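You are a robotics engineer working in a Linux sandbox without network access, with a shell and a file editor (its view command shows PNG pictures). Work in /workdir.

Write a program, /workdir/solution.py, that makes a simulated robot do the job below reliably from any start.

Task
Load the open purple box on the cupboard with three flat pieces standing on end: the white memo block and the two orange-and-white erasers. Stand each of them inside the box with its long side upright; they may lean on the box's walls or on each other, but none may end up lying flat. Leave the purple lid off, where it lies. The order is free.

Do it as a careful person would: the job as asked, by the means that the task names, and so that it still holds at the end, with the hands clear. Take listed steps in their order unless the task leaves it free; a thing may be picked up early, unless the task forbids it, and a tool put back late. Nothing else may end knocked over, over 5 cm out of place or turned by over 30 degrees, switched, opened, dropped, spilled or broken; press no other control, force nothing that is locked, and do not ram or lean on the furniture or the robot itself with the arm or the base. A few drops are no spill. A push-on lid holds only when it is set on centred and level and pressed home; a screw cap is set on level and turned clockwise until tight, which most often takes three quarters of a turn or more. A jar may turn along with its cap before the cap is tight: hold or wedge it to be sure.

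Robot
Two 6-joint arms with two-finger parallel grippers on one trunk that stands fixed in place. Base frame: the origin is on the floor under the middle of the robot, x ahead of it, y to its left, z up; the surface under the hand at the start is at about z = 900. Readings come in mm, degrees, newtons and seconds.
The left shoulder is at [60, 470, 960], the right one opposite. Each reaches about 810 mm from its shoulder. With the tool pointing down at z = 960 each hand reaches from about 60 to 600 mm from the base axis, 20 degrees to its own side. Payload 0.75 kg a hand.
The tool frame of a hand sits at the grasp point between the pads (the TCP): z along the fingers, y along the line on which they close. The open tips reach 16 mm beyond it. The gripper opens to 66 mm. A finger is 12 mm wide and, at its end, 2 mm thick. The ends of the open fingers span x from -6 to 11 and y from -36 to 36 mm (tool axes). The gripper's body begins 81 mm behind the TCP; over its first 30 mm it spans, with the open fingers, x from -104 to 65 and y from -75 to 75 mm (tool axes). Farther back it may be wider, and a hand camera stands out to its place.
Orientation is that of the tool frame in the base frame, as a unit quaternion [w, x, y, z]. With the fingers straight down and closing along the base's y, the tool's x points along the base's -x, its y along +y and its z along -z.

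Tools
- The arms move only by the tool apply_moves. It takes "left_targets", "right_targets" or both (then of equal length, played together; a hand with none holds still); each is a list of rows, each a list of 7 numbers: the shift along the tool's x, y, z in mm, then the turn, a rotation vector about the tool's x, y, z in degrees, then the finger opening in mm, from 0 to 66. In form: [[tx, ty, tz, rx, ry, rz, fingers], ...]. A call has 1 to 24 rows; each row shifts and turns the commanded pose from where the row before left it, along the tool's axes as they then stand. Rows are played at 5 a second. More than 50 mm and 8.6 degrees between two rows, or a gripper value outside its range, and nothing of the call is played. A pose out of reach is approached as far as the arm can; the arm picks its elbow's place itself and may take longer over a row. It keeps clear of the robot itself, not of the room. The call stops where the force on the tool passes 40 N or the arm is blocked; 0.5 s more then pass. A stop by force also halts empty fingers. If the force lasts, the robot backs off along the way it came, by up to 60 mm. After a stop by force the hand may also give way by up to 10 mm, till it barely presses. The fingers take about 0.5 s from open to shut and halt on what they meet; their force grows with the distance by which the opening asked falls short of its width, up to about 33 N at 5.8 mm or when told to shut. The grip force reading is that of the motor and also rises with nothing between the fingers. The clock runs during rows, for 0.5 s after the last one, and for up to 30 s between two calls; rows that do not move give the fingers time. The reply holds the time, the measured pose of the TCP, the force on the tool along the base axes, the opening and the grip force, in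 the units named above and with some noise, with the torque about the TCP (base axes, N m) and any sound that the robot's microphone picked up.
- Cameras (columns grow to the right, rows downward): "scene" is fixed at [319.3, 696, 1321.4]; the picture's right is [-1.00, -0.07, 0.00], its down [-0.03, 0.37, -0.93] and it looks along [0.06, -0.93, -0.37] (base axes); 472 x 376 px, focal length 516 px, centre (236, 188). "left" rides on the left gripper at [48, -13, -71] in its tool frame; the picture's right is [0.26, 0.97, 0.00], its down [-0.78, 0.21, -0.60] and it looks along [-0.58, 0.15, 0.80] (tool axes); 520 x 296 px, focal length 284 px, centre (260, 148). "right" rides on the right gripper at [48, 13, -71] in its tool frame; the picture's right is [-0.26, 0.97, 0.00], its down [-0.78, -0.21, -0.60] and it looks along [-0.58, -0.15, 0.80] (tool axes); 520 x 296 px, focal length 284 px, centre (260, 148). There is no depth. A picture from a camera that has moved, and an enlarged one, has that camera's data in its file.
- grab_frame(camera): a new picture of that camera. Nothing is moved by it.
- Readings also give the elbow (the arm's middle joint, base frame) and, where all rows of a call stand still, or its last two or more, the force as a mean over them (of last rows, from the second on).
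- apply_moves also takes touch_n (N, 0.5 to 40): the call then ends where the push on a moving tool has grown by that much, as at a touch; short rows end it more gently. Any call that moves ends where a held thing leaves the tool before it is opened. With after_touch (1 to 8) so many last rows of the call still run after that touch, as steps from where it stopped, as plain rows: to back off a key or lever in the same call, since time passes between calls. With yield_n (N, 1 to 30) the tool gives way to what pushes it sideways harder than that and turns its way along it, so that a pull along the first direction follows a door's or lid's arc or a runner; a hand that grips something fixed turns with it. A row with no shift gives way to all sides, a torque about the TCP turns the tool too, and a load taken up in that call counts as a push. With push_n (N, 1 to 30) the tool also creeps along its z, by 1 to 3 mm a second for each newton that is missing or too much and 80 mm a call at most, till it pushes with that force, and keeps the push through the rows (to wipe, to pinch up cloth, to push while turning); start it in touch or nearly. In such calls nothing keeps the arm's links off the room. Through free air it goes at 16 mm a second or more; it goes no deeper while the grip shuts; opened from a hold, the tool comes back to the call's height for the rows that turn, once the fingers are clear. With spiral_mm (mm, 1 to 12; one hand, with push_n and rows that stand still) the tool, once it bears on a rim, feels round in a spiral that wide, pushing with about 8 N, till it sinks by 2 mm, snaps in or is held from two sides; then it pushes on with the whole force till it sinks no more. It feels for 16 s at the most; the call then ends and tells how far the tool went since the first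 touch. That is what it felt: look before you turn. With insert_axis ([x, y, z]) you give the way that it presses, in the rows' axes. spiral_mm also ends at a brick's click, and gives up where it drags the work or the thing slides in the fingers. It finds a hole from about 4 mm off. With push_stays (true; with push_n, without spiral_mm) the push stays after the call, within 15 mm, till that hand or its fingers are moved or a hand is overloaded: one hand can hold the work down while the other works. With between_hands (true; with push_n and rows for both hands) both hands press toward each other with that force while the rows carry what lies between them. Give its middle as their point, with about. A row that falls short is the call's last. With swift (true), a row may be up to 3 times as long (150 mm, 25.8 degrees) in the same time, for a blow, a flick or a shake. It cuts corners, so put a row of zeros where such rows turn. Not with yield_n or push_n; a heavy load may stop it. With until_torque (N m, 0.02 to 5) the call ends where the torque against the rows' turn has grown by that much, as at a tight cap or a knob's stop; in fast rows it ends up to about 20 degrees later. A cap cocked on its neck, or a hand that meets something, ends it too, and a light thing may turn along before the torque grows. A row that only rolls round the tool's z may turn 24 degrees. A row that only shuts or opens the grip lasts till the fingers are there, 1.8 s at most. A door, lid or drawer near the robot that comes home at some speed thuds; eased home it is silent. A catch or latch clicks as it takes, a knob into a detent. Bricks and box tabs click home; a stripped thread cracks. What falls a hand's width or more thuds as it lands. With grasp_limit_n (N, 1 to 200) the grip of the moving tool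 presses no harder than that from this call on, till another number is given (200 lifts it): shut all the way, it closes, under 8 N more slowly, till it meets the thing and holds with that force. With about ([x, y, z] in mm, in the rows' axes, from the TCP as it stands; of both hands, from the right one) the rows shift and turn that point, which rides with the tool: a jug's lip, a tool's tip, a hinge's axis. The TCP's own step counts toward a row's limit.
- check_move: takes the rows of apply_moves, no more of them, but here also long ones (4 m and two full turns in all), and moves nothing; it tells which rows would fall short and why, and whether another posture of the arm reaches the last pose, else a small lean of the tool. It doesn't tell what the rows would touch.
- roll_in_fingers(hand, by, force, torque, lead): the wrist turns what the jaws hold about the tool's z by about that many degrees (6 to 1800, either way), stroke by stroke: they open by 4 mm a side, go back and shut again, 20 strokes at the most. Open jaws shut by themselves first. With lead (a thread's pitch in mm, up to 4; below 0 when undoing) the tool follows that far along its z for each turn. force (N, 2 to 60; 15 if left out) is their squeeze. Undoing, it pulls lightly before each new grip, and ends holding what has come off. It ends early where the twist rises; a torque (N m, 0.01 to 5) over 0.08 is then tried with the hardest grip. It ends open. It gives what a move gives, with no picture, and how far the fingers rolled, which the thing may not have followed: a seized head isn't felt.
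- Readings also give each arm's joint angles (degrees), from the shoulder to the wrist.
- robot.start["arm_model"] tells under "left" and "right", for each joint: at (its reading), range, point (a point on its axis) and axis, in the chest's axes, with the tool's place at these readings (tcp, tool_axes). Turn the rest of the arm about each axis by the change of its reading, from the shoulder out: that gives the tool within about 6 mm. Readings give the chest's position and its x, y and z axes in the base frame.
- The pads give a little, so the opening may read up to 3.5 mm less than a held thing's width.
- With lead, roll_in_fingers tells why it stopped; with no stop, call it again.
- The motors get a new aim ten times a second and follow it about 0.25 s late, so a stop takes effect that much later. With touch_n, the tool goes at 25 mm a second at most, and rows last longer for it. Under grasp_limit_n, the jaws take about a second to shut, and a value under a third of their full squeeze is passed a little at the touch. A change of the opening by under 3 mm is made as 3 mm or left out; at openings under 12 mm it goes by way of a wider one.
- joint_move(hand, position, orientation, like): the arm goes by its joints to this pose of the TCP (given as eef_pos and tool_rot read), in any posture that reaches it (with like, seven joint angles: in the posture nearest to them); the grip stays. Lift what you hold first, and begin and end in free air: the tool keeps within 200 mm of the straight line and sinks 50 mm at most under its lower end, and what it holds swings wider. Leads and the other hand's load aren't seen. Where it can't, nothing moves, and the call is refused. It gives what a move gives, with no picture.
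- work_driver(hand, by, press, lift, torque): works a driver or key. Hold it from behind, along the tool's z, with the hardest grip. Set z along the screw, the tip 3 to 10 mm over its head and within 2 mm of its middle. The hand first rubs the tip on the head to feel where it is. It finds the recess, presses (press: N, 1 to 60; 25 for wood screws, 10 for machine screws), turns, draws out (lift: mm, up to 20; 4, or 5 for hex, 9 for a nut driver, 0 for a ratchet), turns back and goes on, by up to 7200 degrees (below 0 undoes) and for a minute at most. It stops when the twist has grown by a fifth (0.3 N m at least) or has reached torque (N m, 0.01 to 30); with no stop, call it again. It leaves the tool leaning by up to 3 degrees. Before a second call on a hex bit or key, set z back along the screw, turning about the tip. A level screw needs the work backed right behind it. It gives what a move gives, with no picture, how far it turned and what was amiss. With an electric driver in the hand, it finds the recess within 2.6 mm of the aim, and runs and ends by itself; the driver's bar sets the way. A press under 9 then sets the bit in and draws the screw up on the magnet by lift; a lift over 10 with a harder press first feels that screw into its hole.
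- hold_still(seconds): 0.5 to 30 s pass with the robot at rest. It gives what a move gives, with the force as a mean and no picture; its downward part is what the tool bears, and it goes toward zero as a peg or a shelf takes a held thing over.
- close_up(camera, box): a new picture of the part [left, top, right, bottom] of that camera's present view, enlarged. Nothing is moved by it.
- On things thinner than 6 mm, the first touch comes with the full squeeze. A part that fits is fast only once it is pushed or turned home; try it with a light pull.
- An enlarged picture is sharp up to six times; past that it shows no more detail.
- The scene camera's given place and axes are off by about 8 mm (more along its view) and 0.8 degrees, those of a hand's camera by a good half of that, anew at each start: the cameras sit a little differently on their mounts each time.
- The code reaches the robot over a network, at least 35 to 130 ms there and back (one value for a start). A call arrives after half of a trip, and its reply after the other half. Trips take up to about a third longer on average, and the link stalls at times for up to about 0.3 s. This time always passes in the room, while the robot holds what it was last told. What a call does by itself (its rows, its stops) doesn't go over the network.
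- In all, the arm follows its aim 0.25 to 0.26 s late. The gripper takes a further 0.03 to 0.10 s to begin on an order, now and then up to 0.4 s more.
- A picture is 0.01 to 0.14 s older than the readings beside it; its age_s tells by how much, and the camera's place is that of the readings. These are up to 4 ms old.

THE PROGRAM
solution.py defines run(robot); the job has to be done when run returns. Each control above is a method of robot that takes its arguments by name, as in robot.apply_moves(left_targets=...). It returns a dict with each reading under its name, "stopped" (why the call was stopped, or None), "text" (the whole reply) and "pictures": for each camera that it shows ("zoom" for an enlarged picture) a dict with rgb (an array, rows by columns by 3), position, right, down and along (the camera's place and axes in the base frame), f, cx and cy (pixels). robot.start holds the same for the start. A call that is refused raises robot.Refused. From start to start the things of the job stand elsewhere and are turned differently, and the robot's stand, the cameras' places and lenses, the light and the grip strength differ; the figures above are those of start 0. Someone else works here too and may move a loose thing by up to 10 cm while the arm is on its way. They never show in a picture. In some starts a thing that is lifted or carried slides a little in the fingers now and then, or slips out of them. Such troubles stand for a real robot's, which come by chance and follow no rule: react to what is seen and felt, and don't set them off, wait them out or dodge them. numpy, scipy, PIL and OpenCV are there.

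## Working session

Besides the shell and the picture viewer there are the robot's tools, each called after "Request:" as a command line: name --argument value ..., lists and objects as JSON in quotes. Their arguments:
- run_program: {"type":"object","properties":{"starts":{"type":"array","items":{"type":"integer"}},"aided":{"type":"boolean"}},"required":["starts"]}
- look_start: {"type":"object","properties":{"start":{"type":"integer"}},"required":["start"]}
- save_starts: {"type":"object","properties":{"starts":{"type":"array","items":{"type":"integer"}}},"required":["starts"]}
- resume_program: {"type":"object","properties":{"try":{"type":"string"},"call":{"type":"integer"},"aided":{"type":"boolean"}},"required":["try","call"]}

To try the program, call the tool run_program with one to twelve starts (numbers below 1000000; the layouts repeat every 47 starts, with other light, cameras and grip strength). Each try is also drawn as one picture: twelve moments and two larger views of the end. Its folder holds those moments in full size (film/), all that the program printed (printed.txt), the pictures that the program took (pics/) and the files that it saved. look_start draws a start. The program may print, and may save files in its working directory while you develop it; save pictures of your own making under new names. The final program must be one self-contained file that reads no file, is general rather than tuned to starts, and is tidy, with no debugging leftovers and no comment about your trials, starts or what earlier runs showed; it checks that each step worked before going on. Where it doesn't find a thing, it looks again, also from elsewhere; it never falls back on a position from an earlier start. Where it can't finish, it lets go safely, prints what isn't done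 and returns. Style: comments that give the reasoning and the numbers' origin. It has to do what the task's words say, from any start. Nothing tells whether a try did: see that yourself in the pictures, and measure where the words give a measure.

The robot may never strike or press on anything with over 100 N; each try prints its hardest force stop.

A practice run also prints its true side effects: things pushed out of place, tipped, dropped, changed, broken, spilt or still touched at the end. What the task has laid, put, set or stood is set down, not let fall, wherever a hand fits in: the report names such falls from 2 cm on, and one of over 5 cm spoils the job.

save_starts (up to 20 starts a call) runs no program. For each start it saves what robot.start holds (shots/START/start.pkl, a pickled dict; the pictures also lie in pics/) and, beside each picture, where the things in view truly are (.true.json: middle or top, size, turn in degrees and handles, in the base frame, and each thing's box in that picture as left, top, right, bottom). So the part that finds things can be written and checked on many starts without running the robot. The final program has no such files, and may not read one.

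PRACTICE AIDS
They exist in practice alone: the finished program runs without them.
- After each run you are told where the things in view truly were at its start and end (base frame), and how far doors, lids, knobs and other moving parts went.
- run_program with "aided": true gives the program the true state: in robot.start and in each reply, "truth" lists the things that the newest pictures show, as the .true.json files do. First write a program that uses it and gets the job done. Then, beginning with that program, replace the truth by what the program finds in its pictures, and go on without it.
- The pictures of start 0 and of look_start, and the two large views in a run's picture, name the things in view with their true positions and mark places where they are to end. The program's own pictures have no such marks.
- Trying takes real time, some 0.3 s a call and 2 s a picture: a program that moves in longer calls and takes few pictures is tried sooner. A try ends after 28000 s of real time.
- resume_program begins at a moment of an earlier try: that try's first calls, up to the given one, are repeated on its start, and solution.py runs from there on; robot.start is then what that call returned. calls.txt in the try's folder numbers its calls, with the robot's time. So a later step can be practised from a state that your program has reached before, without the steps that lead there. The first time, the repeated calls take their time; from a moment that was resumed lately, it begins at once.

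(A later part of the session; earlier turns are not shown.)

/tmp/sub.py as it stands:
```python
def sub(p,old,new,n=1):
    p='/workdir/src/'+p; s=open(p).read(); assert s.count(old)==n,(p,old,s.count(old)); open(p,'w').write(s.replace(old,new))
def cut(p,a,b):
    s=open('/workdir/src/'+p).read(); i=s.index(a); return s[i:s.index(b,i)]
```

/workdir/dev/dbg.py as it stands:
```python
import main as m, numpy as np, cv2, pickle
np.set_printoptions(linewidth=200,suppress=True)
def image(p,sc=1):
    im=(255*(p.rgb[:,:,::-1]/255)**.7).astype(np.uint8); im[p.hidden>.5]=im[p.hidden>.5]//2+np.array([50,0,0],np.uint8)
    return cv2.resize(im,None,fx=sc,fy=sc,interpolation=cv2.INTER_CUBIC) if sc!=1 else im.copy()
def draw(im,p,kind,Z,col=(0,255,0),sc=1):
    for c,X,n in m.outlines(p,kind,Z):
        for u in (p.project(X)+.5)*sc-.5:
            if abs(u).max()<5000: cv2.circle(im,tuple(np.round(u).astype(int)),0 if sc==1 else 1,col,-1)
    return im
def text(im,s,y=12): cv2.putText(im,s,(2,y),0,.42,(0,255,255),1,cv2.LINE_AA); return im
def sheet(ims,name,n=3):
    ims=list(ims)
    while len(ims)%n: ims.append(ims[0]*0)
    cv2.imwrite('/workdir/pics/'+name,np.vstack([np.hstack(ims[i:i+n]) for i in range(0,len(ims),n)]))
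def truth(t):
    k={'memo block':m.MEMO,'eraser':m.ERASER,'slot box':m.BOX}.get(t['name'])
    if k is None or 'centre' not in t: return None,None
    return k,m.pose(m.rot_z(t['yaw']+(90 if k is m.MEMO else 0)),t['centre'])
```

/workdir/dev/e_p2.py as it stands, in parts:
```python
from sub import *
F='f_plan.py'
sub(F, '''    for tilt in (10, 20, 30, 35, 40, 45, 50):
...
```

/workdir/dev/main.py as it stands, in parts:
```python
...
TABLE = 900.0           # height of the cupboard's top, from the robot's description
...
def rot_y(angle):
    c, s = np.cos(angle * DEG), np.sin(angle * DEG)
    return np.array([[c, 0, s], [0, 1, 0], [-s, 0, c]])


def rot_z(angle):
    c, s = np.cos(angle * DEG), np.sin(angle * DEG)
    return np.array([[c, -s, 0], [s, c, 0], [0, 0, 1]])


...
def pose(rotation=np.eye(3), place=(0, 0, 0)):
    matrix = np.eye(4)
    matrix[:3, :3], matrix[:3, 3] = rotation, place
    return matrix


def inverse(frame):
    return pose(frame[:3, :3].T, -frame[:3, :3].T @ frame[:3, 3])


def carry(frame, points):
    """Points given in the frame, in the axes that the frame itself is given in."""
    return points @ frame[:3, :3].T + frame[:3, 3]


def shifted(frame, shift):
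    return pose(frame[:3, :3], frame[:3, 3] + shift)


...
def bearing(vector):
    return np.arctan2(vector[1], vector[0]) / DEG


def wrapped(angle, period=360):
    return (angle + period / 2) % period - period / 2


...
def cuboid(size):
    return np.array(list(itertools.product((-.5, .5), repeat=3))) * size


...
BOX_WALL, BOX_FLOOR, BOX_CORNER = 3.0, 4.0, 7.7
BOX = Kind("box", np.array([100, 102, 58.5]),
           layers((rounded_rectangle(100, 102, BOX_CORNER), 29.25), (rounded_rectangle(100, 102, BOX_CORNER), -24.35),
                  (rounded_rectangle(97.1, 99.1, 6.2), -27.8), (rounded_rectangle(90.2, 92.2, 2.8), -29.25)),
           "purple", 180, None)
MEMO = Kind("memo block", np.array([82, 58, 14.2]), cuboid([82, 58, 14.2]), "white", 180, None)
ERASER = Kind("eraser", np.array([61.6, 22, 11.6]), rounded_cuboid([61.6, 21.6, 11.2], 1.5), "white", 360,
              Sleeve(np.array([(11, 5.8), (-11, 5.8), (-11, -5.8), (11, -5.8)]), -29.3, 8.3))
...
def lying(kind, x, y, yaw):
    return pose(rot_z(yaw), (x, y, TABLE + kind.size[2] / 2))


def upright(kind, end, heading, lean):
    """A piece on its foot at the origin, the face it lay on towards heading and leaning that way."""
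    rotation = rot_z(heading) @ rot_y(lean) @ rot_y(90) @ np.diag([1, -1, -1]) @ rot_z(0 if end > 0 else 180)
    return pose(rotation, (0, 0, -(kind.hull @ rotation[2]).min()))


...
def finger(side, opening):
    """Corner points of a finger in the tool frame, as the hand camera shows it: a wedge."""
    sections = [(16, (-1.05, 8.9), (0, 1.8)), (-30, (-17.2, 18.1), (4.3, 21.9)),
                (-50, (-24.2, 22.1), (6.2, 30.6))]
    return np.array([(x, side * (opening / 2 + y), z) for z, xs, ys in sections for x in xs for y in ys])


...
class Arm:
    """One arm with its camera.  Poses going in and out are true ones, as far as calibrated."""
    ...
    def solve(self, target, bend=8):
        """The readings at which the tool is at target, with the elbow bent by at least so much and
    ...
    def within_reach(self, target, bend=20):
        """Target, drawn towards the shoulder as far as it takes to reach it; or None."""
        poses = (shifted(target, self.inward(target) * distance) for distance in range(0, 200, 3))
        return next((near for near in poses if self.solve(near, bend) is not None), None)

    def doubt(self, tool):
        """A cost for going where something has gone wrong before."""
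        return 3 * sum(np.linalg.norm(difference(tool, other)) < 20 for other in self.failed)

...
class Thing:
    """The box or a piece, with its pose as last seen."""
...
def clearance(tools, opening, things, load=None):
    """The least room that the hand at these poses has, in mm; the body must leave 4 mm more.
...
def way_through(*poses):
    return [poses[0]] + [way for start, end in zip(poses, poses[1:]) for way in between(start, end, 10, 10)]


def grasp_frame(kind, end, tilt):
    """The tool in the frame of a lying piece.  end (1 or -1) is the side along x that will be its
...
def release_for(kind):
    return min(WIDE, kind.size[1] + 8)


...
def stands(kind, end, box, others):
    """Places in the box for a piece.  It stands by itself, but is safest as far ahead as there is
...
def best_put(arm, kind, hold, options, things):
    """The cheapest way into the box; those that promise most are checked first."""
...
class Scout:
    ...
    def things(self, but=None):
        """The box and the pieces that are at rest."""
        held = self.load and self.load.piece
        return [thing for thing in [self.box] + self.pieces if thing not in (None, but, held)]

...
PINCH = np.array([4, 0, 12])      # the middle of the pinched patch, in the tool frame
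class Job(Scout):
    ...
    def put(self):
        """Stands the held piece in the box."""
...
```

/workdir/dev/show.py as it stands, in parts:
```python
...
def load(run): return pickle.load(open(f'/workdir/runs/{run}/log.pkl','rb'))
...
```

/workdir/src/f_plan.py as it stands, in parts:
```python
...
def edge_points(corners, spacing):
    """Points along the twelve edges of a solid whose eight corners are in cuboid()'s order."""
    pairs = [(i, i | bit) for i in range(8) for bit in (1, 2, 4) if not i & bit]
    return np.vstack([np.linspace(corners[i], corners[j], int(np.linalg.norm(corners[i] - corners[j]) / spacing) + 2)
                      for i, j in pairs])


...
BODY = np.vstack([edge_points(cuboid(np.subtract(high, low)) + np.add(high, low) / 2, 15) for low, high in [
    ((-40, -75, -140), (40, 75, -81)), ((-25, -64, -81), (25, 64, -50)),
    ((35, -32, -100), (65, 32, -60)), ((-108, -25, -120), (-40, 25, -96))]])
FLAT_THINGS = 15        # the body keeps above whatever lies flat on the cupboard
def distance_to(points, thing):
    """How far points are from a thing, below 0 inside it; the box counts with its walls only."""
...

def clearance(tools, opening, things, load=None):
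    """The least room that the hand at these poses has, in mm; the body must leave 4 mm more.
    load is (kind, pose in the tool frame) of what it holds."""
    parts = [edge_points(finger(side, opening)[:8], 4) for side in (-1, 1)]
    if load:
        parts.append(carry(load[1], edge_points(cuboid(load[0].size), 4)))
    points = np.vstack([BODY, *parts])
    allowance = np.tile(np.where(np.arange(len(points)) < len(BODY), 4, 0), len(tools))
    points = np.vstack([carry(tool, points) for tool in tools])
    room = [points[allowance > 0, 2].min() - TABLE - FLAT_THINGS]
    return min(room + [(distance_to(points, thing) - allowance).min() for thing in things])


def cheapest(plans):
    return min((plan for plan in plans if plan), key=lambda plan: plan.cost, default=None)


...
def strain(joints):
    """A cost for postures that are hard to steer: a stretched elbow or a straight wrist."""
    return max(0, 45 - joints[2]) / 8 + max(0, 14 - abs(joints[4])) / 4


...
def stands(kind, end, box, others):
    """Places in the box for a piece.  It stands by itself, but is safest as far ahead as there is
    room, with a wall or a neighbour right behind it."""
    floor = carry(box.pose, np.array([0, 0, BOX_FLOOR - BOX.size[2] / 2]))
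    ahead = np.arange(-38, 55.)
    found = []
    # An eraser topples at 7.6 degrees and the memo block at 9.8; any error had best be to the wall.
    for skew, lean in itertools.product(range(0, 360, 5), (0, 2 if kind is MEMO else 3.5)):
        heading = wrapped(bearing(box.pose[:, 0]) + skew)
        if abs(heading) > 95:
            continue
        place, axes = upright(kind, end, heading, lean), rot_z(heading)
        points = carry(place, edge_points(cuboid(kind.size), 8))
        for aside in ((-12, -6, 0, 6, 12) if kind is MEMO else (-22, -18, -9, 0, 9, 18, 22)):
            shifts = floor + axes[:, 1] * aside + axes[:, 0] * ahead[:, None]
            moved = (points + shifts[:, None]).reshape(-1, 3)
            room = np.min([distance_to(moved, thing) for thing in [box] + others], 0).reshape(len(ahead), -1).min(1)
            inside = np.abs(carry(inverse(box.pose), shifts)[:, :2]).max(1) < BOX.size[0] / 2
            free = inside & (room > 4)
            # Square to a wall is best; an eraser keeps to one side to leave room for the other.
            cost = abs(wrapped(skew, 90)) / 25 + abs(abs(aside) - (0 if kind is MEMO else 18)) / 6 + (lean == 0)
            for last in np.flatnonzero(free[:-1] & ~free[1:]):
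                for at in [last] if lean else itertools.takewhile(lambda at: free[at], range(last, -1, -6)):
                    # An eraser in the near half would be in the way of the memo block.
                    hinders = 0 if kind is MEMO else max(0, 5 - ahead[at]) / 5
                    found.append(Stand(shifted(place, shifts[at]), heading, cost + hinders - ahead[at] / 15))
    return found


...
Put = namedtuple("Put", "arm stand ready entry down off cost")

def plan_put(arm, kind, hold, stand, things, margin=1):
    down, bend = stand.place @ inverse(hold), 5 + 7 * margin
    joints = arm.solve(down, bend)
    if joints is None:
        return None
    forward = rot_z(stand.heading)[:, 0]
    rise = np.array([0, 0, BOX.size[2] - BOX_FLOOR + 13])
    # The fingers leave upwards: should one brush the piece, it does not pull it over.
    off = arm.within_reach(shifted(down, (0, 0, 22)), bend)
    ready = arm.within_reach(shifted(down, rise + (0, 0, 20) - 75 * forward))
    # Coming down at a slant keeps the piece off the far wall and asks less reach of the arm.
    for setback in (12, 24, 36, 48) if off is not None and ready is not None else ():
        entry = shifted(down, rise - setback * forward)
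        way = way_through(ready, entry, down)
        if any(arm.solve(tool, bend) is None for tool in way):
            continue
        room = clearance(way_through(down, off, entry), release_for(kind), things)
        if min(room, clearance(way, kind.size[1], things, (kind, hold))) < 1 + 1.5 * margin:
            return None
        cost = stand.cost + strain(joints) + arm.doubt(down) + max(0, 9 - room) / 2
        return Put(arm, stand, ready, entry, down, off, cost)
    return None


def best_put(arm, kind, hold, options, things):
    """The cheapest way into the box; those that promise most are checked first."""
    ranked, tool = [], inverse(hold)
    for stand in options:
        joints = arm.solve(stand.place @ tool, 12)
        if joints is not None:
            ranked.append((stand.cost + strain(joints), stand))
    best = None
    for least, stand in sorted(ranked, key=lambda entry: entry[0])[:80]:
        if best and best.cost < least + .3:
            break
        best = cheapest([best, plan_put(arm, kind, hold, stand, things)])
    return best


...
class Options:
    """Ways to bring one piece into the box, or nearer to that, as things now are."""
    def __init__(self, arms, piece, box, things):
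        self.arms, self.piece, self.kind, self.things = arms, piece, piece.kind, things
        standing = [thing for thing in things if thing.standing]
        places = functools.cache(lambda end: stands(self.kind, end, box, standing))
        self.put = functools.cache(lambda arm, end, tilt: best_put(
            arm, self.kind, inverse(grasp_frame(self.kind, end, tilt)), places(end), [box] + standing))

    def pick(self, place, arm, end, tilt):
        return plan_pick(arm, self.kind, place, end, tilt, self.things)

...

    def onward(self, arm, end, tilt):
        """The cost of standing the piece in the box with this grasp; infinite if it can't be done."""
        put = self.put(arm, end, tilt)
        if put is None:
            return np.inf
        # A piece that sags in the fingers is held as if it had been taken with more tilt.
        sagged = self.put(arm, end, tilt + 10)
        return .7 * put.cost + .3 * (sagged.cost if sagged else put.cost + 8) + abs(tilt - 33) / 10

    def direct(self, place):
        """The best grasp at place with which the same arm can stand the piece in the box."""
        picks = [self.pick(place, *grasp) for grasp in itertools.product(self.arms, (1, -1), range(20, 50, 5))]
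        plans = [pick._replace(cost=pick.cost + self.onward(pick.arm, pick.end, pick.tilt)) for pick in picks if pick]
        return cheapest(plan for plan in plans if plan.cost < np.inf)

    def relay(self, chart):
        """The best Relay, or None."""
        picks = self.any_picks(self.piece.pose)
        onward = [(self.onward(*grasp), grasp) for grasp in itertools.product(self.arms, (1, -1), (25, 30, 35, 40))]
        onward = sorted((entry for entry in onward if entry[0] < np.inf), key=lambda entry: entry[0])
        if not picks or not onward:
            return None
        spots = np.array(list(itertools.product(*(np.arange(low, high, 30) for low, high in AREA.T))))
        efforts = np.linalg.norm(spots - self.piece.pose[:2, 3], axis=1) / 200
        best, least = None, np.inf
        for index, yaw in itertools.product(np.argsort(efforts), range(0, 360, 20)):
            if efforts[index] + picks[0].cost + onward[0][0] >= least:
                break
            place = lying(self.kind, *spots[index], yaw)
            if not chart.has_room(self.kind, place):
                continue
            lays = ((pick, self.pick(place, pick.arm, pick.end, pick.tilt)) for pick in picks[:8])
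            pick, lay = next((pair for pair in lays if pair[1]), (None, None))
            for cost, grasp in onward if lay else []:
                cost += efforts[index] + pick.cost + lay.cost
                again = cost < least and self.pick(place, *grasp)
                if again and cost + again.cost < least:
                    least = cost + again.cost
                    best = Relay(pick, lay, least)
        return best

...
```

View /workdir/pics/charts.png

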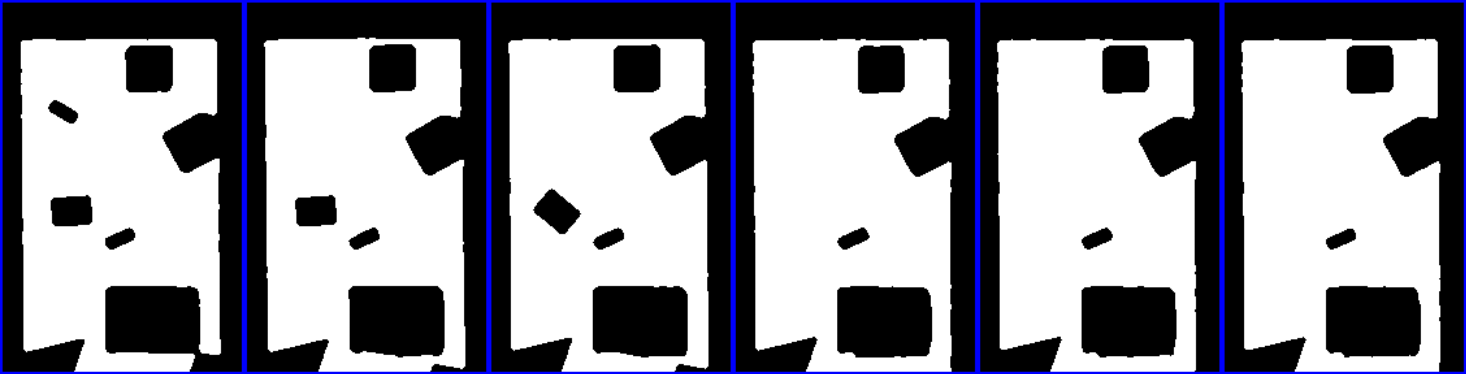

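```bash
cd /workdir/dev; cat t5.py; grep -E "standing#.* True|seen#.* box" ../runs/043_start253/log.txt | awk -F'[][ ]' '$2>150 && $2<400' | cut -c1-160;  grep -E "standing#.* True|seen#.* box|hold#" ../runs/043_start260/log.txt | awk -F'[][ ]' '$2>140 && $2<320' | cut -c1-160
```

```text
"offline planner: shown layouts (no args) or random ones (seed range)"
from dbg import *
import os,json,time,sys
class R: pass
START=pickle.load(open('../shots/0/start.pkl','rb'))
def chart(x0,y0):
    c=m.Chart.__new__(m.Chart); xs,ys=np.meshgrid(*(np.arange(a,b,3) for a,b in m.AREA.T))
    b=(xs>x0-295)&(xs<x0+135)&(ys>y0-65)&~((abs(xs-x0)<54)&(abs(ys-y0)<55))&~((abs(xs-580)<110)&(abs(ys-y0-570)<82))
    c.bare=b.astype(np.uint8); return c
def layout(s):
    T=json.load(open(f'../shots/{s}/pics/000_scene.true.json'))['things']; out=[]; x0,y0=580,None
    for t in T:
        if t['name']=='slotted lid': x0,y0=t['centre'][:2]
        if t['name']=='notebook' and y0 is None: y0=t['centre'][1]-570
        k,O=truth(t)
        if k: out.append(m.Thing(k,m.lying(k,*O[:2,3],m.bearing(O[:,0]))))
    return out,x0,y0
SH=sorted(int(x) for x in os.listdir('../shots'))
def rand(seed):
    g=np.random.default_rng(seed); T,x0,y0=layout(SH[seed%len(SH)]); c=chart(x0,y0)
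    while 1:
        N=[m.Thing(t.kind,m.lying(t.kind,*(t.pose[:2,3]+g.uniform(-1,1,2)*(25 if t.kind is m.BOX else 50)),g.uniform(0,360))) for t in T]
        if all(c.is_bare(m.carry(t.pose,m.cuboid(t.kind.size+10))) for t in N) and all(m.distance_to(m.carry(a.pose,m.edge_points(m.cuboid(a.kind.size),4)),b).min()>15 and np.linalg.norm((a.pose-b.pose)[:2,3])>(60 if m.BOX.name in(a.kind.name,b.kind.name) else 30) for a in N for b in N if a is not b): return N,x0,y0
def sim(name,T,x0,y0):
    r=R(); r.start=START; j=m.Job(r); out=[name,'box%s'%[t for t in T if t.kind is m.BOX][0].pose[:2,3].round()]; t0=time.time()
    j.box=[t for t in T if t.kind is m.BOX][0]; j.pieces=[t for t in T if t.kind is not m.BOX]
    init=' '.join('%s%s%.0f'%(t.kind.name[0],t.pose[:2,3].round(),m.bearing(t.pose[:,0])) for t in T)
    for a in j.arms: a.calibrated=True
    def mk():
        j.chart=chart(x0,y0)
        for t in j.things(): m.fill_hull(j.chart.bare,(m.carry(t.pose,m.cuboid(t.kind.size+6))[:,:2]-m.AREA[0])/3,0)
    j.make_chart=mk; mk()
    edge=lambda p: min(p[0]-x0+295,x0+135-p[0],p[1]-y0+65)
    def pick(p,pl): j.load=m.Load(pl.arm,p,m.inverse(pl.grasp)@p.pose,pl); out.append('| %s %s a%d c%.1f'%(p.kind.name[:3],pl.arm.name[0],pl.tilt,pl.cost)); j.chart.clear_under(p); t1=time.time(); h=j.hoist(pl); out.append('E%.0f>%.0f(%.0f,%.1fs)'%(edge(p.pose[:3,3]),edge((h[-1]@j.load.hold)[:3,3]),np.linalg.norm((h[-1]-pl.over)[:2,3]),time.time()-t1))
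    def put():
        a,p,h,e=j.load; e=e.end; u=m.best_put(a,p.kind,h,m.stands(p.kind,e,j.box,j.standing()),j.things())
        if u is None: raise m.Trouble('no put')
        sg=m.pose(m.rot_y(8),m.PINCH-m.rot_y(8)@m.PINCH+(0,0,4))@h
        v=m.best_put(a,p.kind,sg,m.stands(p.kind,e,j.box,j.standing()),j.things())
        if v is None: out.append('SAGFAIL')
        out.append('@%.0f'%(m.rot_z(u.stand.heading)[:,0]@(u.stand.place-j.box.pose)[:3,3]))
        p.pose=u.stand.place; ln=np.degrees(np.arccos(abs(p.pose[2,0]))); p.pose=j.on_foot(p); p.standing=True; j.load=None; out.append('h%.0f l%.0f q%.0f/%.0f'%(u.stand.heading,ln,*a.solve(u.down)[[2,4]]))
    def lay(pl): pl=pl.grasp@j.load.hold; j.load.piece.pose=pl; j.load=None; out.append('LAY%s%.0f'%(pl[:2,3].round(),m.bearing(pl[:,0])))
    def draw(p,pl): out.append('| %s %s %s%s c%.1f'%('HOOK' if np.allclose((pl.place-p.pose)[:2,3],(pl.finish-pl.start)[:2,3]) else 'PRESS',p.kind.name[:3],pl.arm.name[0],(pl.place-p.pose)[:2,3].round(),pl.cost)); p.pose=pl.place
    j.pick,j.put,j.lay,j.draw=pick,put,lay,draw
    try:
        for i in range(12):
            w=[p for p in j.pieces if not p.standing]
            if not w: break
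            j.advance(w)
        else: raise m.Trouble('loop')
    except m.Trouble as e: out.append('FAIL %s %s'%(e,init))
    print(*out,'%.0fs'%(time.time()-t0),flush=True)
if __name__=='__main__':
    if sys.argv[1]=='s':
        for s in (map(int,sys.argv[2:]) if sys.argv[2:] else SH): sim(str(s),*layout(s))
    else:
        for s in map(int,sys.argv[2:]): sim('r%d'%s,*rand(s))
[165 172]  seen#66 right box 1.00/0.62 spot 0 dc 6.9 [683.9 -72.6 929.3] yaw 60.7 tilt 0.5 d [-2.9  3.8 -0.1]
[171 176]  seen#71 right box 0.97/0.60 spot 0 dc 0.9 [684.2 -72.3 929. ] yaw 60.6 tilt 0.1 d [ 0.2  0.3 -0.3]
[177 179]  seen#75 right box 0.95/0.46 spot 0 dc 1.1 [684.4 -72.  929.2] yaw 60.6 tilt 0.3 d [0.3 0.4 0.1]
[192 199]  seen#77 right box 0.99/0.40 spot 0 dc 1.6 [684.4 -71.8 928.8] yaw 60.5 tilt 0.2 d [-0.   0.2 -0.3]
[194 199]  standing#79 True eras 0.86/0.79 [658.8 -81.5 934.4] lean 0
[333 380]  seen#128 right box 0.96/0.52 spot 0 dc 4.6 [682.7 -68.5 929.4] yaw 61.2 tilt 0.7 d [-1.8  3.3  0.5]
[339 383]  seen#133 right box 0.95/0.55 spot 0 dc 4.4 [682.9 -68.7 929.5] yaw 61.0 tilt 0.7 d [ 0.2 -0.3  0.1]
[345 387]  seen#137 right box 1.00/0.38 spot 0 dc 0.6 [682.6 -68.9 928.8] yaw 61.0 tilt 0.1 d [-0.3 -0.1 -0.7]
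[368 415]  seen#139 right box 0.93/0.71 spot 0 dc 4.6 [683.5 -68.6 929. ] yaw 60.9 tilt 0.1 d [1.  0.2 0.2]
[370 415]  standing#141 True memo 0.67/1.00 [704.5 -52.4 945.6] lean 6
[145 158]  hold#58 True 0.96/0.60 [ 0.3 -0.1 -0.5  0.2  0.2 -0. ] at [ 638.5 -145.5 1021.9] yaw -70.5 tilt 90.1 w 21.0 
[147 158]  seen#60 right box 0.94/0.65 spot 0 dc 1.2 [668.2 -92.9 929. ] yaw 158.9 tilt 0.2 d [ 2.7 -4.1 -0.3]
[151 161]  hold#62 True 0.95/0.60 [-0.4 -0.1  0.5  0.2 -0.2 -0.4] at [ 684.1 -101.  1002.6] yaw 113.2 tilt 89.7 w 21.0 
[168 181]  seen#66 right box 0.97/0.98 spot 0 dc 0.5 [668.4 -92.9 929.3] yaw 158.7 tilt 0.3 d [0.1 0.  0.3]
[170 181]  standing#68 True eras 0.68/1.00 [692.1 -92.4 934.9] lean 0
[220 241]  hold#86 True 0.98/0.64 [ 0.   0.1 -0.1  0.3 -0.1 -0.3] at [344.   35.3 905.7] yaw 147.5 tilt 0.7 w 21.0 
[226 248]  hold#88 True 0.94/0.64 [-0.3  0.1  0.3 -0.5 -0.1  0. ] at [ 442.5   78.6 1022. ] yaw 147.8 tilt 0.8 w 21.0 
[229 253]  hold#90 True 0.96/0.63 [ 0.1  0.1 -0.1  0.5  0.   0.3] at [ 442.    93.2 1023.9] yaw 59.9 tilt 0.3 w 21.0 
[262 299]  hold#100 True 0.77/0.32 [-0.3  0.1  0.5  0.7  0.5  0.1] at [341.5  49.4 905.9] yaw 59.5 tilt 0.8 w 21.0 
[268 306] hold#102 True 0.93/0.65 [ 1.5  0.5 -2.1 -1.5  0.9  0. ] at [ 440.1   61.3 1019.3] yaw 59.9 tilt 1.1 w 21.0 
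[273 312]  hold#104 True 0.90/0.65 [ 0.   0.1 -0.  -0.2 -0.  -0.1] at [ 457.4   63.7 1023.2] yaw 60.8 tilt 0.7 w 21.0 
[307 359]  hold#114 True 0.92/0.63 [ 0.6  0.4 -0.3 -1.7  0.5  0.5] at [342.4  49.  905.7] yaw 59.9 tilt 1.3 w 21.0 
[313 366]  hold#116 True 0.98/0.62 [ 0.9  0.3 -1.3  0.4  0.6 -0.6] at [ 439.7   65.3 1023.7] yaw 60.1 tilt 1.1 w 21.0 
[318 372]  hold#118 True 0.99/0.62 [-0.1 -0.   0.1 -0.  -0.1  0.1] at [ 439.3   64.7 1024.8] yaw 60.0 tilt 1.1 w 21.0 
```

```bash
cd /workdir/dev; cat > t20.py <<'E'
"why puts fail"
from dbg import *
import types,collections,itertools
from main import *
START=pickle.load(open('../shots/0/start.pkl','rb'))
arms=[Arm(types.SimpleNamespace(start=START),n) for n in('left','right')]
def st(kind,x,y,h): t=Thing(kind,shifted(upright(kind,1,h,0),(x,y,904))); t.standing=True; return t
def why(arm,kind,hold,stand,things,margin=1):
    down, bend = stand.place @ inverse(hold), 5 + 7 * margin
    if arm.solve(down,bend) is None: return 'down'
    forward = rot_z(stand.heading)[:, 0]; rise = np.array([0, 0, BOX.size[2] - BOX_FLOOR + 13])
    off = arm.within_reach(shifted(down, (0, 0, 22)), bend); ready = arm.within_reach(shifted(down, rise + (0, 0, 20) - 75 * forward))
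    for setback in (12, 24, 36, 48):
        entry = shifted(down, rise - setback * forward); way = way_through(ready, entry, down)
        if any(arm.solve(tool, bend) is None for tool in way): continue
        lim=1+1.5*margin
        if clearance([down], release_for(kind), things[:1])<lim: return 'hand-box at down'
        if clearance([down], release_for(kind), things)<lim: return 'hand-piece at down'
        if clearance(way_through(down, off, entry), release_for(kind), things)<lim: return 'leaving'
        if clearance(way, kind.size[1], things[:1], (kind, hold))<lim: return 'way box sb%d'%setback
        if clearance(way, kind.size[1], things, (kind, hold))<lim: return 'way piece sb%d'%setback
        return 'OK'
    return 'way reach'
if __name__=='__main__':
  for name,box,others in [('253',Thing(BOX,lying(BOX,684.4,-71.8,60.5)),[st(ERASER,658.8,-81.5,23)]),('260',Thing(BOX,lying(BOX,668.4,-92.9,158.7)),[st(ERASER,692.1,-92.4,42)]),('253e',Thing(BOX,lying(BOX,684.4,-71.8,60.5)),[])]:
    S=stands(ERASER,1,box,others); print(name,len(S))
    for tilt in range(15,55,5):
        hold=inverse(grasp_frame(ERASER,1,tilt)); b=best_put(arms[1],ERASER,hold,S,[box]+others)
        print(' ',tilt,b and ('%.1f'%b.cost,np.round((b.stand.place-box.pose)[:2,3]),round(b.stand.heading)),dict(collections.Counter(why(arms[1],ERASER,hold,s,[box]+others) for s in S)))
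E
time python3 t20.py
```

```text
253 2557
  15 None {'down': 1688, 'hand-box at down': 858, 'way reach': 11}
  20 None {'down': 1756, 'hand-box at down': 794, 'way reach': 7}
  25 None {'down': 1787, 'hand-box at down': 770}
  30 None {'down': 1946, 'hand-box at down': 610, 'hand-piece at down': 1}
  35 None {'down': 2148, 'hand-box at down': 290, 'hand-piece at down': 98, 'way piece sb24': 4, 'way piece sb12': 12, 'OK': 5}
  40 None {'down': 2351, 'hand-box at down': 123, 'hand-piece at down': 68, 'way piece sb24': 5, 'way piece sb12': 10}
  45 None {'down': 2502, 'hand-box at down': 40, 'hand-piece at down': 11, 'way piece sb24': 4}
  50 None {'down': 2556, 'hand-box at down': 1}
260 2568
  15 None {'down': 1235, 'hand-box at down': 1329, 'way reach': 4}
  20 None {'down': 1305, 'hand-box at down': 1230, 'way reach': 33}
  25 None {'down': 1374, 'hand-box at down': 1194}
  30 None {'down': 1393, 'hand-box at down': 1136, 'OK': 22, 'hand-piece at down': 14, 'way reach': 3}
  35 ('3.6', array([ 5., 32.]), 39) {'down': 1523, 'hand-box at down': 896, 'OK': 91, 'hand-piece at down': 56, 'way reach': 2}
  40 ('4.0', array([-2., 25.]), 49) {'down': 1685, 'hand-box at down': 612, 'OK': 215, 'hand-piece at down': 52, 'way reach': 1, 'way box sb36': 3}
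  45 ('4.8', array([ 13., -12.]), 44) {'down': 1894, 'hand-box at down': 432, 'way box sb36': 4, 'OK': 210, 'hand-piece at down': 25, 'way box sb24': 3}
  50 ('6.5', array([-9., 16.]), 44) {'down': 2150, 'hand-box at down': 291, 'way box sb36': 7, 'OK': 117, 'way box sb24': 3}
253e 3322
  15 None {'down': 2045, 'hand-box at down': 1266, 'way reach': 11}
  20 None {'down': 2166, 'hand-box at down': 1147, 'way reach': 9}
  25 None {'down': 2204, 'hand-box at down': 1118}
  30 None {'down': 2359, 'hand-box at down': 960, 'OK': 1, 'way reach': 2}
  35 ('3.9', array([25., -2.]), 40) {'down': 2600, 'hand-box at down': 595, 'OK': 127}
  40 ('4.9', array([20., -8.]), 36) {'down': 2857, 'hand-box at down': 360, 'OK': 104, 'way box sb36': 1}
  45 ('8.9', array([  7., -17.]), 26) {'down': 3077, 'hand-box at down': 207, 'way box sb36': 3, 'way box sb24': 1, 'OK': 34}
  50 ('14.8', array([-21.,  -9.]), 46) {'down': 3251, 'hand-box at down': 69, 'OK': 2}
real	1m32.758s
user	1m30.955s
sys	0m1.871s
```

```bash
cd /workdir/dev; python3 - <<'E'
from sub import *
sub('f_plan.py',cut('f_plan.py','def clearance(','def cheapest'),'''@functools.cache
def hand_points(opening):
    return np.vstack([BODY, *(edge_points(finger(side, opening)[:8], 4) for side in (-1, 1))])


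def clearance(tools, opening, things, load=None):
    """The least room that the hand at these poses has, in mm; the body must leave 4 mm more.
    load is (kind, pose in the tool frame) of what it holds."""
    points = hand_points(opening)
    if load:
        points = np.vstack([points, carry(load[1], edge_points(cuboid(load[0].size), 4))])
    allowance = np.tile(np.where(np.arange(len(points)) < len(BODY), 4, 0), len(tools))
    points = np.vstack([carry(tool, points) for tool in tools])
    room = [points[allowance > 0, 2].min() - TABLE - FLAT_THINGS]
    return min(room + [(distance_to(points, thing) - allowance).min() for thing in things])


''')
sub('f_plan.py','''    for least, stand in sorted(ranked, key=lambda entry: entry[0])[:80]:
        if best and best.cost < least + .3:
            break
        best = cheapest([best, plan_put(arm, kind, hold, stand, things)])
''','''    for least, stand in sorted(ranked, key=lambda entry: entry[0]):
        to_beat = best.cost - .3 if best else np.inf
        if least > to_beat:
            break
        # The room at the end of the way is quick to work out, and rules out most of them.
        room = clearance([stand.place @ tool], release_for(kind), things)
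        if room > 1 and least + cramp(room) < to_beat:
            best = cheapest([best, plan_put(arm, kind, hold, stand, things)])
''')
sub('f_plan.py','arm.doubt(down) + max(0, 9 - room) / 2','arm.doubt(down) + cramp(room)')
sub('f_plan.py','''def plan_put(''','''def cramp(room):
    """A cost for passing so near to the box or what is in it."""
    return max(0, 9 - room) / 2


def plan_put(''')
sub('f_plan.py','''        cost = stand.cost + strain(joints) + arm.doubt(down) + cramp(room)
        return Put(arm, stand, ready, entry, down, off, cost)
''','''        return Put(arm, stand, ready, entry, down, off, stand.cost + strain(joints) + arm.doubt(down) + cramp(room))
''')
sub('f_plan.py','(-22, -18, -9, 0, 9, 18, 22)','(-36, -29, -22, -18, -9, 0, 9, 18, 22, 29, 36)')
sub('f_plan.py','''        places = functools.cache(lambda end: stands(self.kind, end, box, standing))
        self.put = functools.cache(lambda arm, end, tilt: best_put(
            arm, self.kind, inverse(grasp_frame(self.kind, end, tilt)), places(end), [box] + standing))
''','''        places = stands(self.kind, 1, box, standing)       # the hand's way is the same for either end
        self.put = functools.cache(lambda arm, tilt: best_put(
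            arm, self.kind, inverse(grasp_frame(self.kind, 1, tilt)), places, [box] + standing))
''')
sub('f_plan.py','def onward(self, arm, end, tilt)','def onward(self, arm, tilt)')
sub('f_plan.py','self.put(arm, end, tilt)','self.put(arm, tilt)')
sub('f_plan.py','self.put(arm, end, tilt + 10)','self.put(arm, tilt + 10)')
sub('f_plan.py','self.onward(pick.arm, pick.end, pick.tilt)','self.onward(pick.arm, pick.tilt)')
sub('f_plan.py','''        onward = [(self.onward(*grasp), grasp) for grasp in itertools.product(self.arms, (1, -1), (25, 30, 35, 40))]
''','''        onward = [(self.onward(arm, tilt), (arm, end, tilt))
                  for arm, end, tilt in itertools.product(self.arms, (1, -1), (25, 30, 35, 40))]
''')
E
cd ..; ./build.sh; cd dev; cat > t21.py <<'E'
"dead ends in far boxes with sagging holds"
from t20 import *
import sys,time
def sim(seed):
    g=np.random.default_rng(seed); arm=arms[1]
    d,b=g.uniform(690,750),g.uniform(25,45); box=Thing(BOX,lying(BOX,*(arm.shoulder[:2]+d*rot_z(b)[:2,0]),g.uniform(0,90)))
    standing=[]; out=['%d d%.0f skew%.0f'%(seed,d,wrapped(bearing(box.pose[:,0])-b,90))]; t0=time.time()
    for kind in(ERASER,ERASER,MEMO):
        o=Options([arm],Thing(kind,np.eye(4)),box,standing); c,tilt=min((o.onward(arm,t),t) for t in range(20,50,5))
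        if c==np.inf: out.append('DEAD'); break
        for tries in range(5):
            sag=g.uniform(3,16) if g.random()<.5 else g.normal(0,1)
            hold=pose(rot_y(sag),PINCH-rot_y(sag)@PINCH+(g.normal(0,1),0,g.normal(0,1)+max(0,sag)/4))@inverse(grasp_frame(kind,1,tilt))
            t1=time.time(); p=best_put(arm,kind,hold,stands(kind,1,box,standing),[box]+standing)
            if p: break
            out.append('x%.0f'%sag)
        else: out.append('NOPUT'); break
        rel=rot_z(-b)@(p.stand.place-box.pose)[:3,3]
        out.append('| t%d c%.1f sag%.0f c%.1f (%.0f,%.0f)h%.0f %.1fs'%(tilt,c,sag,p.cost,*rel[:2],p.stand.heading-b,time.time()-t1))
        standing.append(st(kind,*p.stand.place[:2,3],p.stand.heading))
    print(*out,'%.0fs'%(time.time()-t0),flush=True)
if __name__=='__main__':
    for s in range(int(sys.argv[1]),int(sys.argv[2])): sim(s)
E
(OMP_NUM_THREADS=1 timeout 550 python3 t21.py 0 16 > a.out &  OMP_NUM_THREADS=1 timeout 550 python3 t21.py 16 32 > b.out; wait); cat a.out b.out
```

```text
0 d728 skew-27 | t35 c3.1 sag14 c6.8 (-4,-18)h-12 1.4s | t35 c5.0 sag-1 c4.1 (8,17)h-12 1.8s | t25 c0.6 sag14 c1.5 (-16,5)h-17 1.2s 15s
1 d721 skew-31 | t35 c2.7 sag1 c2.2 (21,14)h-11 1.1s | t35 c4.4 sag10 c3.8 (5,18)h-6 1.8s | t30 c2.0 sag-1 c1.6 (-21,12)h-31 1.4s 14s
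2 d706 skew42 | t35 c2.3 sag11 c2.6 (17,22)h12 1.1s | t35 c2.7 sag7 c2.1 (15,-24)h-18 1.5s | t35 c2.1 sag9 c1.9 (-8,-1)h7 1.3s 12s
3 d695 skew42 | t35 c1.5 sag-0 c1.8 (17,29)h27 1.3s | t35 c1.7 sag13 c1.7 (19,-16)h7 2.2s | t35 c1.6 sag-0 c1.3 (-10,-5)h27 1.3s 15s
4 d747 skew-37 | t35 c8.1 sag11 c13.7 (-16,-7)h-7 1.1s x14 x9 x16 | t35 c9.8 sag-1 c6.8 (20,-12)h-7 1.8s x9 | t25 c7.4 sag1 c5.0 (-30,7)h-37 1.7s 20s
5 d738 skew5 | t35 c4.0 sag4 c2.7 (7,-19)h-10 1.2s | t35 c4.3 sag4 c3.9 (4,19)h10 1.9s | t25 c0.7 sag9 c1.1 (-16,-1)h5 1.8s 14s
6 d722 skew1 | t30 c1.9 sag16 c2.1 (5,19)h6 1.4s | t35 c3.6 sag12 c3.6 (-0,-23)h-14 1.9s | t30 c-0.1 sag0 c-1.1 (33,-2)h-4 1.6s 17s
7 d728 skew27 | t35 c3.0 sag7 c2.6 (8,-17)h7 1.3s | t35 c5.3 sag-0 c4.4 (-4,19)h32 2.2s | t25 c1.1 sag6 c1.5 (-20,-10)h27 1.8s 16s
8 d710 skew-16 | t30 c1.3 sag-2 c2.2 (31,-18)h-16 1.6s | t35 c1.4 sag4 c1.0 (13,-12)h-11 1.5s | t30 c0.4 sag5 c0.1 (-1,0)h-16 1.6s 15s
9 d742 skew24 | t35 c5.5 sag1 c3.3 (19,-17)h4 1.5s | t35 c6.4 sag-0 c5.3 (1,-18)h4 1.7s | t30 c2.2 sag3 c1.7 (-23,-10)h24 1.4s 15s
10 d747 skew-45 | t30 c6.5 sag10 c6.8 (5,19)h10 1.5s | t35 c9.1 sag0 c7.4 (18,-16)h5 2.0s | t25 c2.7 sag10 c2.7 (-13,-1)h5 1.7s 15s
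11 d698 skew19 | t35 c1.0 sag5 c0.2 (28,26)h14 1.5s | t35 c1.0 sag15 c1.4 (0,19)h14 1.8s | t35 c0.9 sag1 c0.7 (-10,-4)h19 1.7s 16s
12 d705 skew-27 | t35 c1.4 sag8 c1.0 (13,16)h-12 1.7s | t35 c3.2 sag15 c3.8 (2,-19)h-12 2.1s | t35 c1.3 sag-2 c1.1 (-14,7)h-27 2.2s 18s
13 d742 skew31 | t30 c5.6 sag4 c4.0 (20,-16)h6 1.6s | t35 c7.2 sag15 c14.2 (-23,5)h11 1.6s DEAD 16s
14 d740 skew31 | t30 c5.3 sag-0 c5.4 (29,12)h6 1.6s | t30 c4.3 sag1 c2.4 (16,-15)h11 2.1s | t30 c2.0 sag11 c3.1 (-16,-2)h6 1.5s 16s
15 d732 skew-10 | t35 c2.8 sag10 c3.7 (3,19)h10 1.1s | t35 c4.4 sag9 c4.3 (4,-19)h-10 1.8s | t25 c0.3 sag1 c-1.2 (34,-6)h-10 1.6s 16s
16 d724 skew-25 | t35 c2.5 sag11 c3.4 (8,17)h-5 1.1s | t35 c4.7 sag-1 c4.0 (-3,-19)h-30 1.6s | t25 c0.6 sag-0 c-0.6 (31,-11)h-20 1.5s 14s
17 d741 skew22 | t35 c5.1 sag6 c4.4 (6,-17)h7 1.4s | t35 c6.7 sag-0 c6.8 (-7,17)h32 2.0s | t25 c1.3 sag16 c2.6 (-21,-6)h17 1.6s 15s
18 d714 skew-14 | t30 c1.5 sag16 c1.6 (10,17)h-4 1.1s | t35 c3.2 sag2 c3.4 (6,-23)h-24 1.5s | t35 c1.2 sag1 c0.9 (-14,3)h-14 1.9s 15s
19 d715 skew-19 | t30 c1.8 sag7 c1.3 (28,-23)h-9 1.5s | t35 c1.4 sag1 c1.2 (10,-13)h-19 2.0s | t30 c0.5 sag8 c0.1 (-2,1)h-19 1.3s 16s
20 d707 skew-23 | t35 c1.5 sag0 c1.3 (26,-25)h-13 1.5s | t35 c1.2 sag-1 c1.3 (9,-14)h-23 2.1s | t30 c0.5 sag7 c0.1 (-2,1)h-23 1.3s 17s
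21 d737 skew27 | t35 c4.8 sag11 c8.0 (-4,-18)h-8 1.3s x15 | t40 c10.4 sag-2 c6.5 (10,17)h-8 1.9s | t30 c3.4 sag2 c2.9 (-15,5)h-18 1.8s 18s
22 d712 skew-21 | t30 c1.7 sag1 c0.8 (27,-26)h-16 1.5s | t35 c1.7 sag-0 c1.3 (12,-14)h-21 2.0s | t30 c0.4 sag9 c0.2 (0,0)h-21 1.5s 17s
23 d732 skew-26 | t30 c3.8 sag11 c2.8 (8,17)h-6 1.4s | t35 c5.7 sag12 c7.4 (-4,-18)h-11 1.9s | t30 c1.9 sag4 c1.5 (-20,10)h-26 1.6s 16s
24 d710 skew19 | t30 c1.4 sag-0 c0.9 (30,20)h19 1.2s | t35 c1.4 sag1 c1.3 (10,22)h19 1.5s | t30 c0.4 sag1 c0.1 (-1,-0)h19 1.8s 15s
25 d700 skew-6 | t35 c1.0 sag3 c0.2 (34,-12)h-6 1.1s | t35 c1.5 sag2 c0.5 (16,-11)h-6 1.7s | t35 c0.1 sag1 c-0.1 (1,-0)h-6 1.7s 16s
26 d719 skew-24 | t35 c2.2 sag1 c1.3 (19,17)h-4 1.6s | t35 c3.9 sag10 c3.3 (3,18)h-4 2.0s | t30 c1.9 sag16 c2.0 (-19,3)h-9 1.7s 18s
27 d732 skew-20 | t35 c3.4 sag15 c9.2 (-22,-11)h-20 1.4s | t35 c6.9 sag7 c8.8 (2,22)h-15 2.4s x14 x13 x11 x13 | t25 c2.6 sag-2 c0.4 (29,-3)h-5 1.8s 26s
28 d741 skew26 | t35 c5.5 sag4 c4.3 (14,-17)h6 1.5s | t35 c7.4 sag0 c6.0 (-3,19)h31 2.3s | t30 c1.9 sag1 c1.3 (-15,-6)h21 1.7s 17s
29 d693 skew12 | t35 c1.0 sag5 c0.0 (31,25)h12 1.6s | t35 c1.0 sag3 c0.7 (13,15)h22 2.0s | t35 c0.3 sag-2 c0.1 (-2,-0)h12 1.7s 17s
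30 d704 skew-25 | t35 c1.3 sag-0 c1.5 (28,-17)h-15 1.4s | t35 c1.5 sag8 c0.9 (13,16)h-10 2.1s | t35 c1.3 sag0 c1.1 (-14,7)h-25 1.6s 16s
31 d744 skew34 | t30 c6.3 sag12 c6.7 (0,19)h14 1.5s x16 | t35 c8.0 sag-1 c5.7 (15,-16)h9 2.1s | t30 c2.2 sag7 c2.3 (-16,-3)h9 1.2s 17s
```

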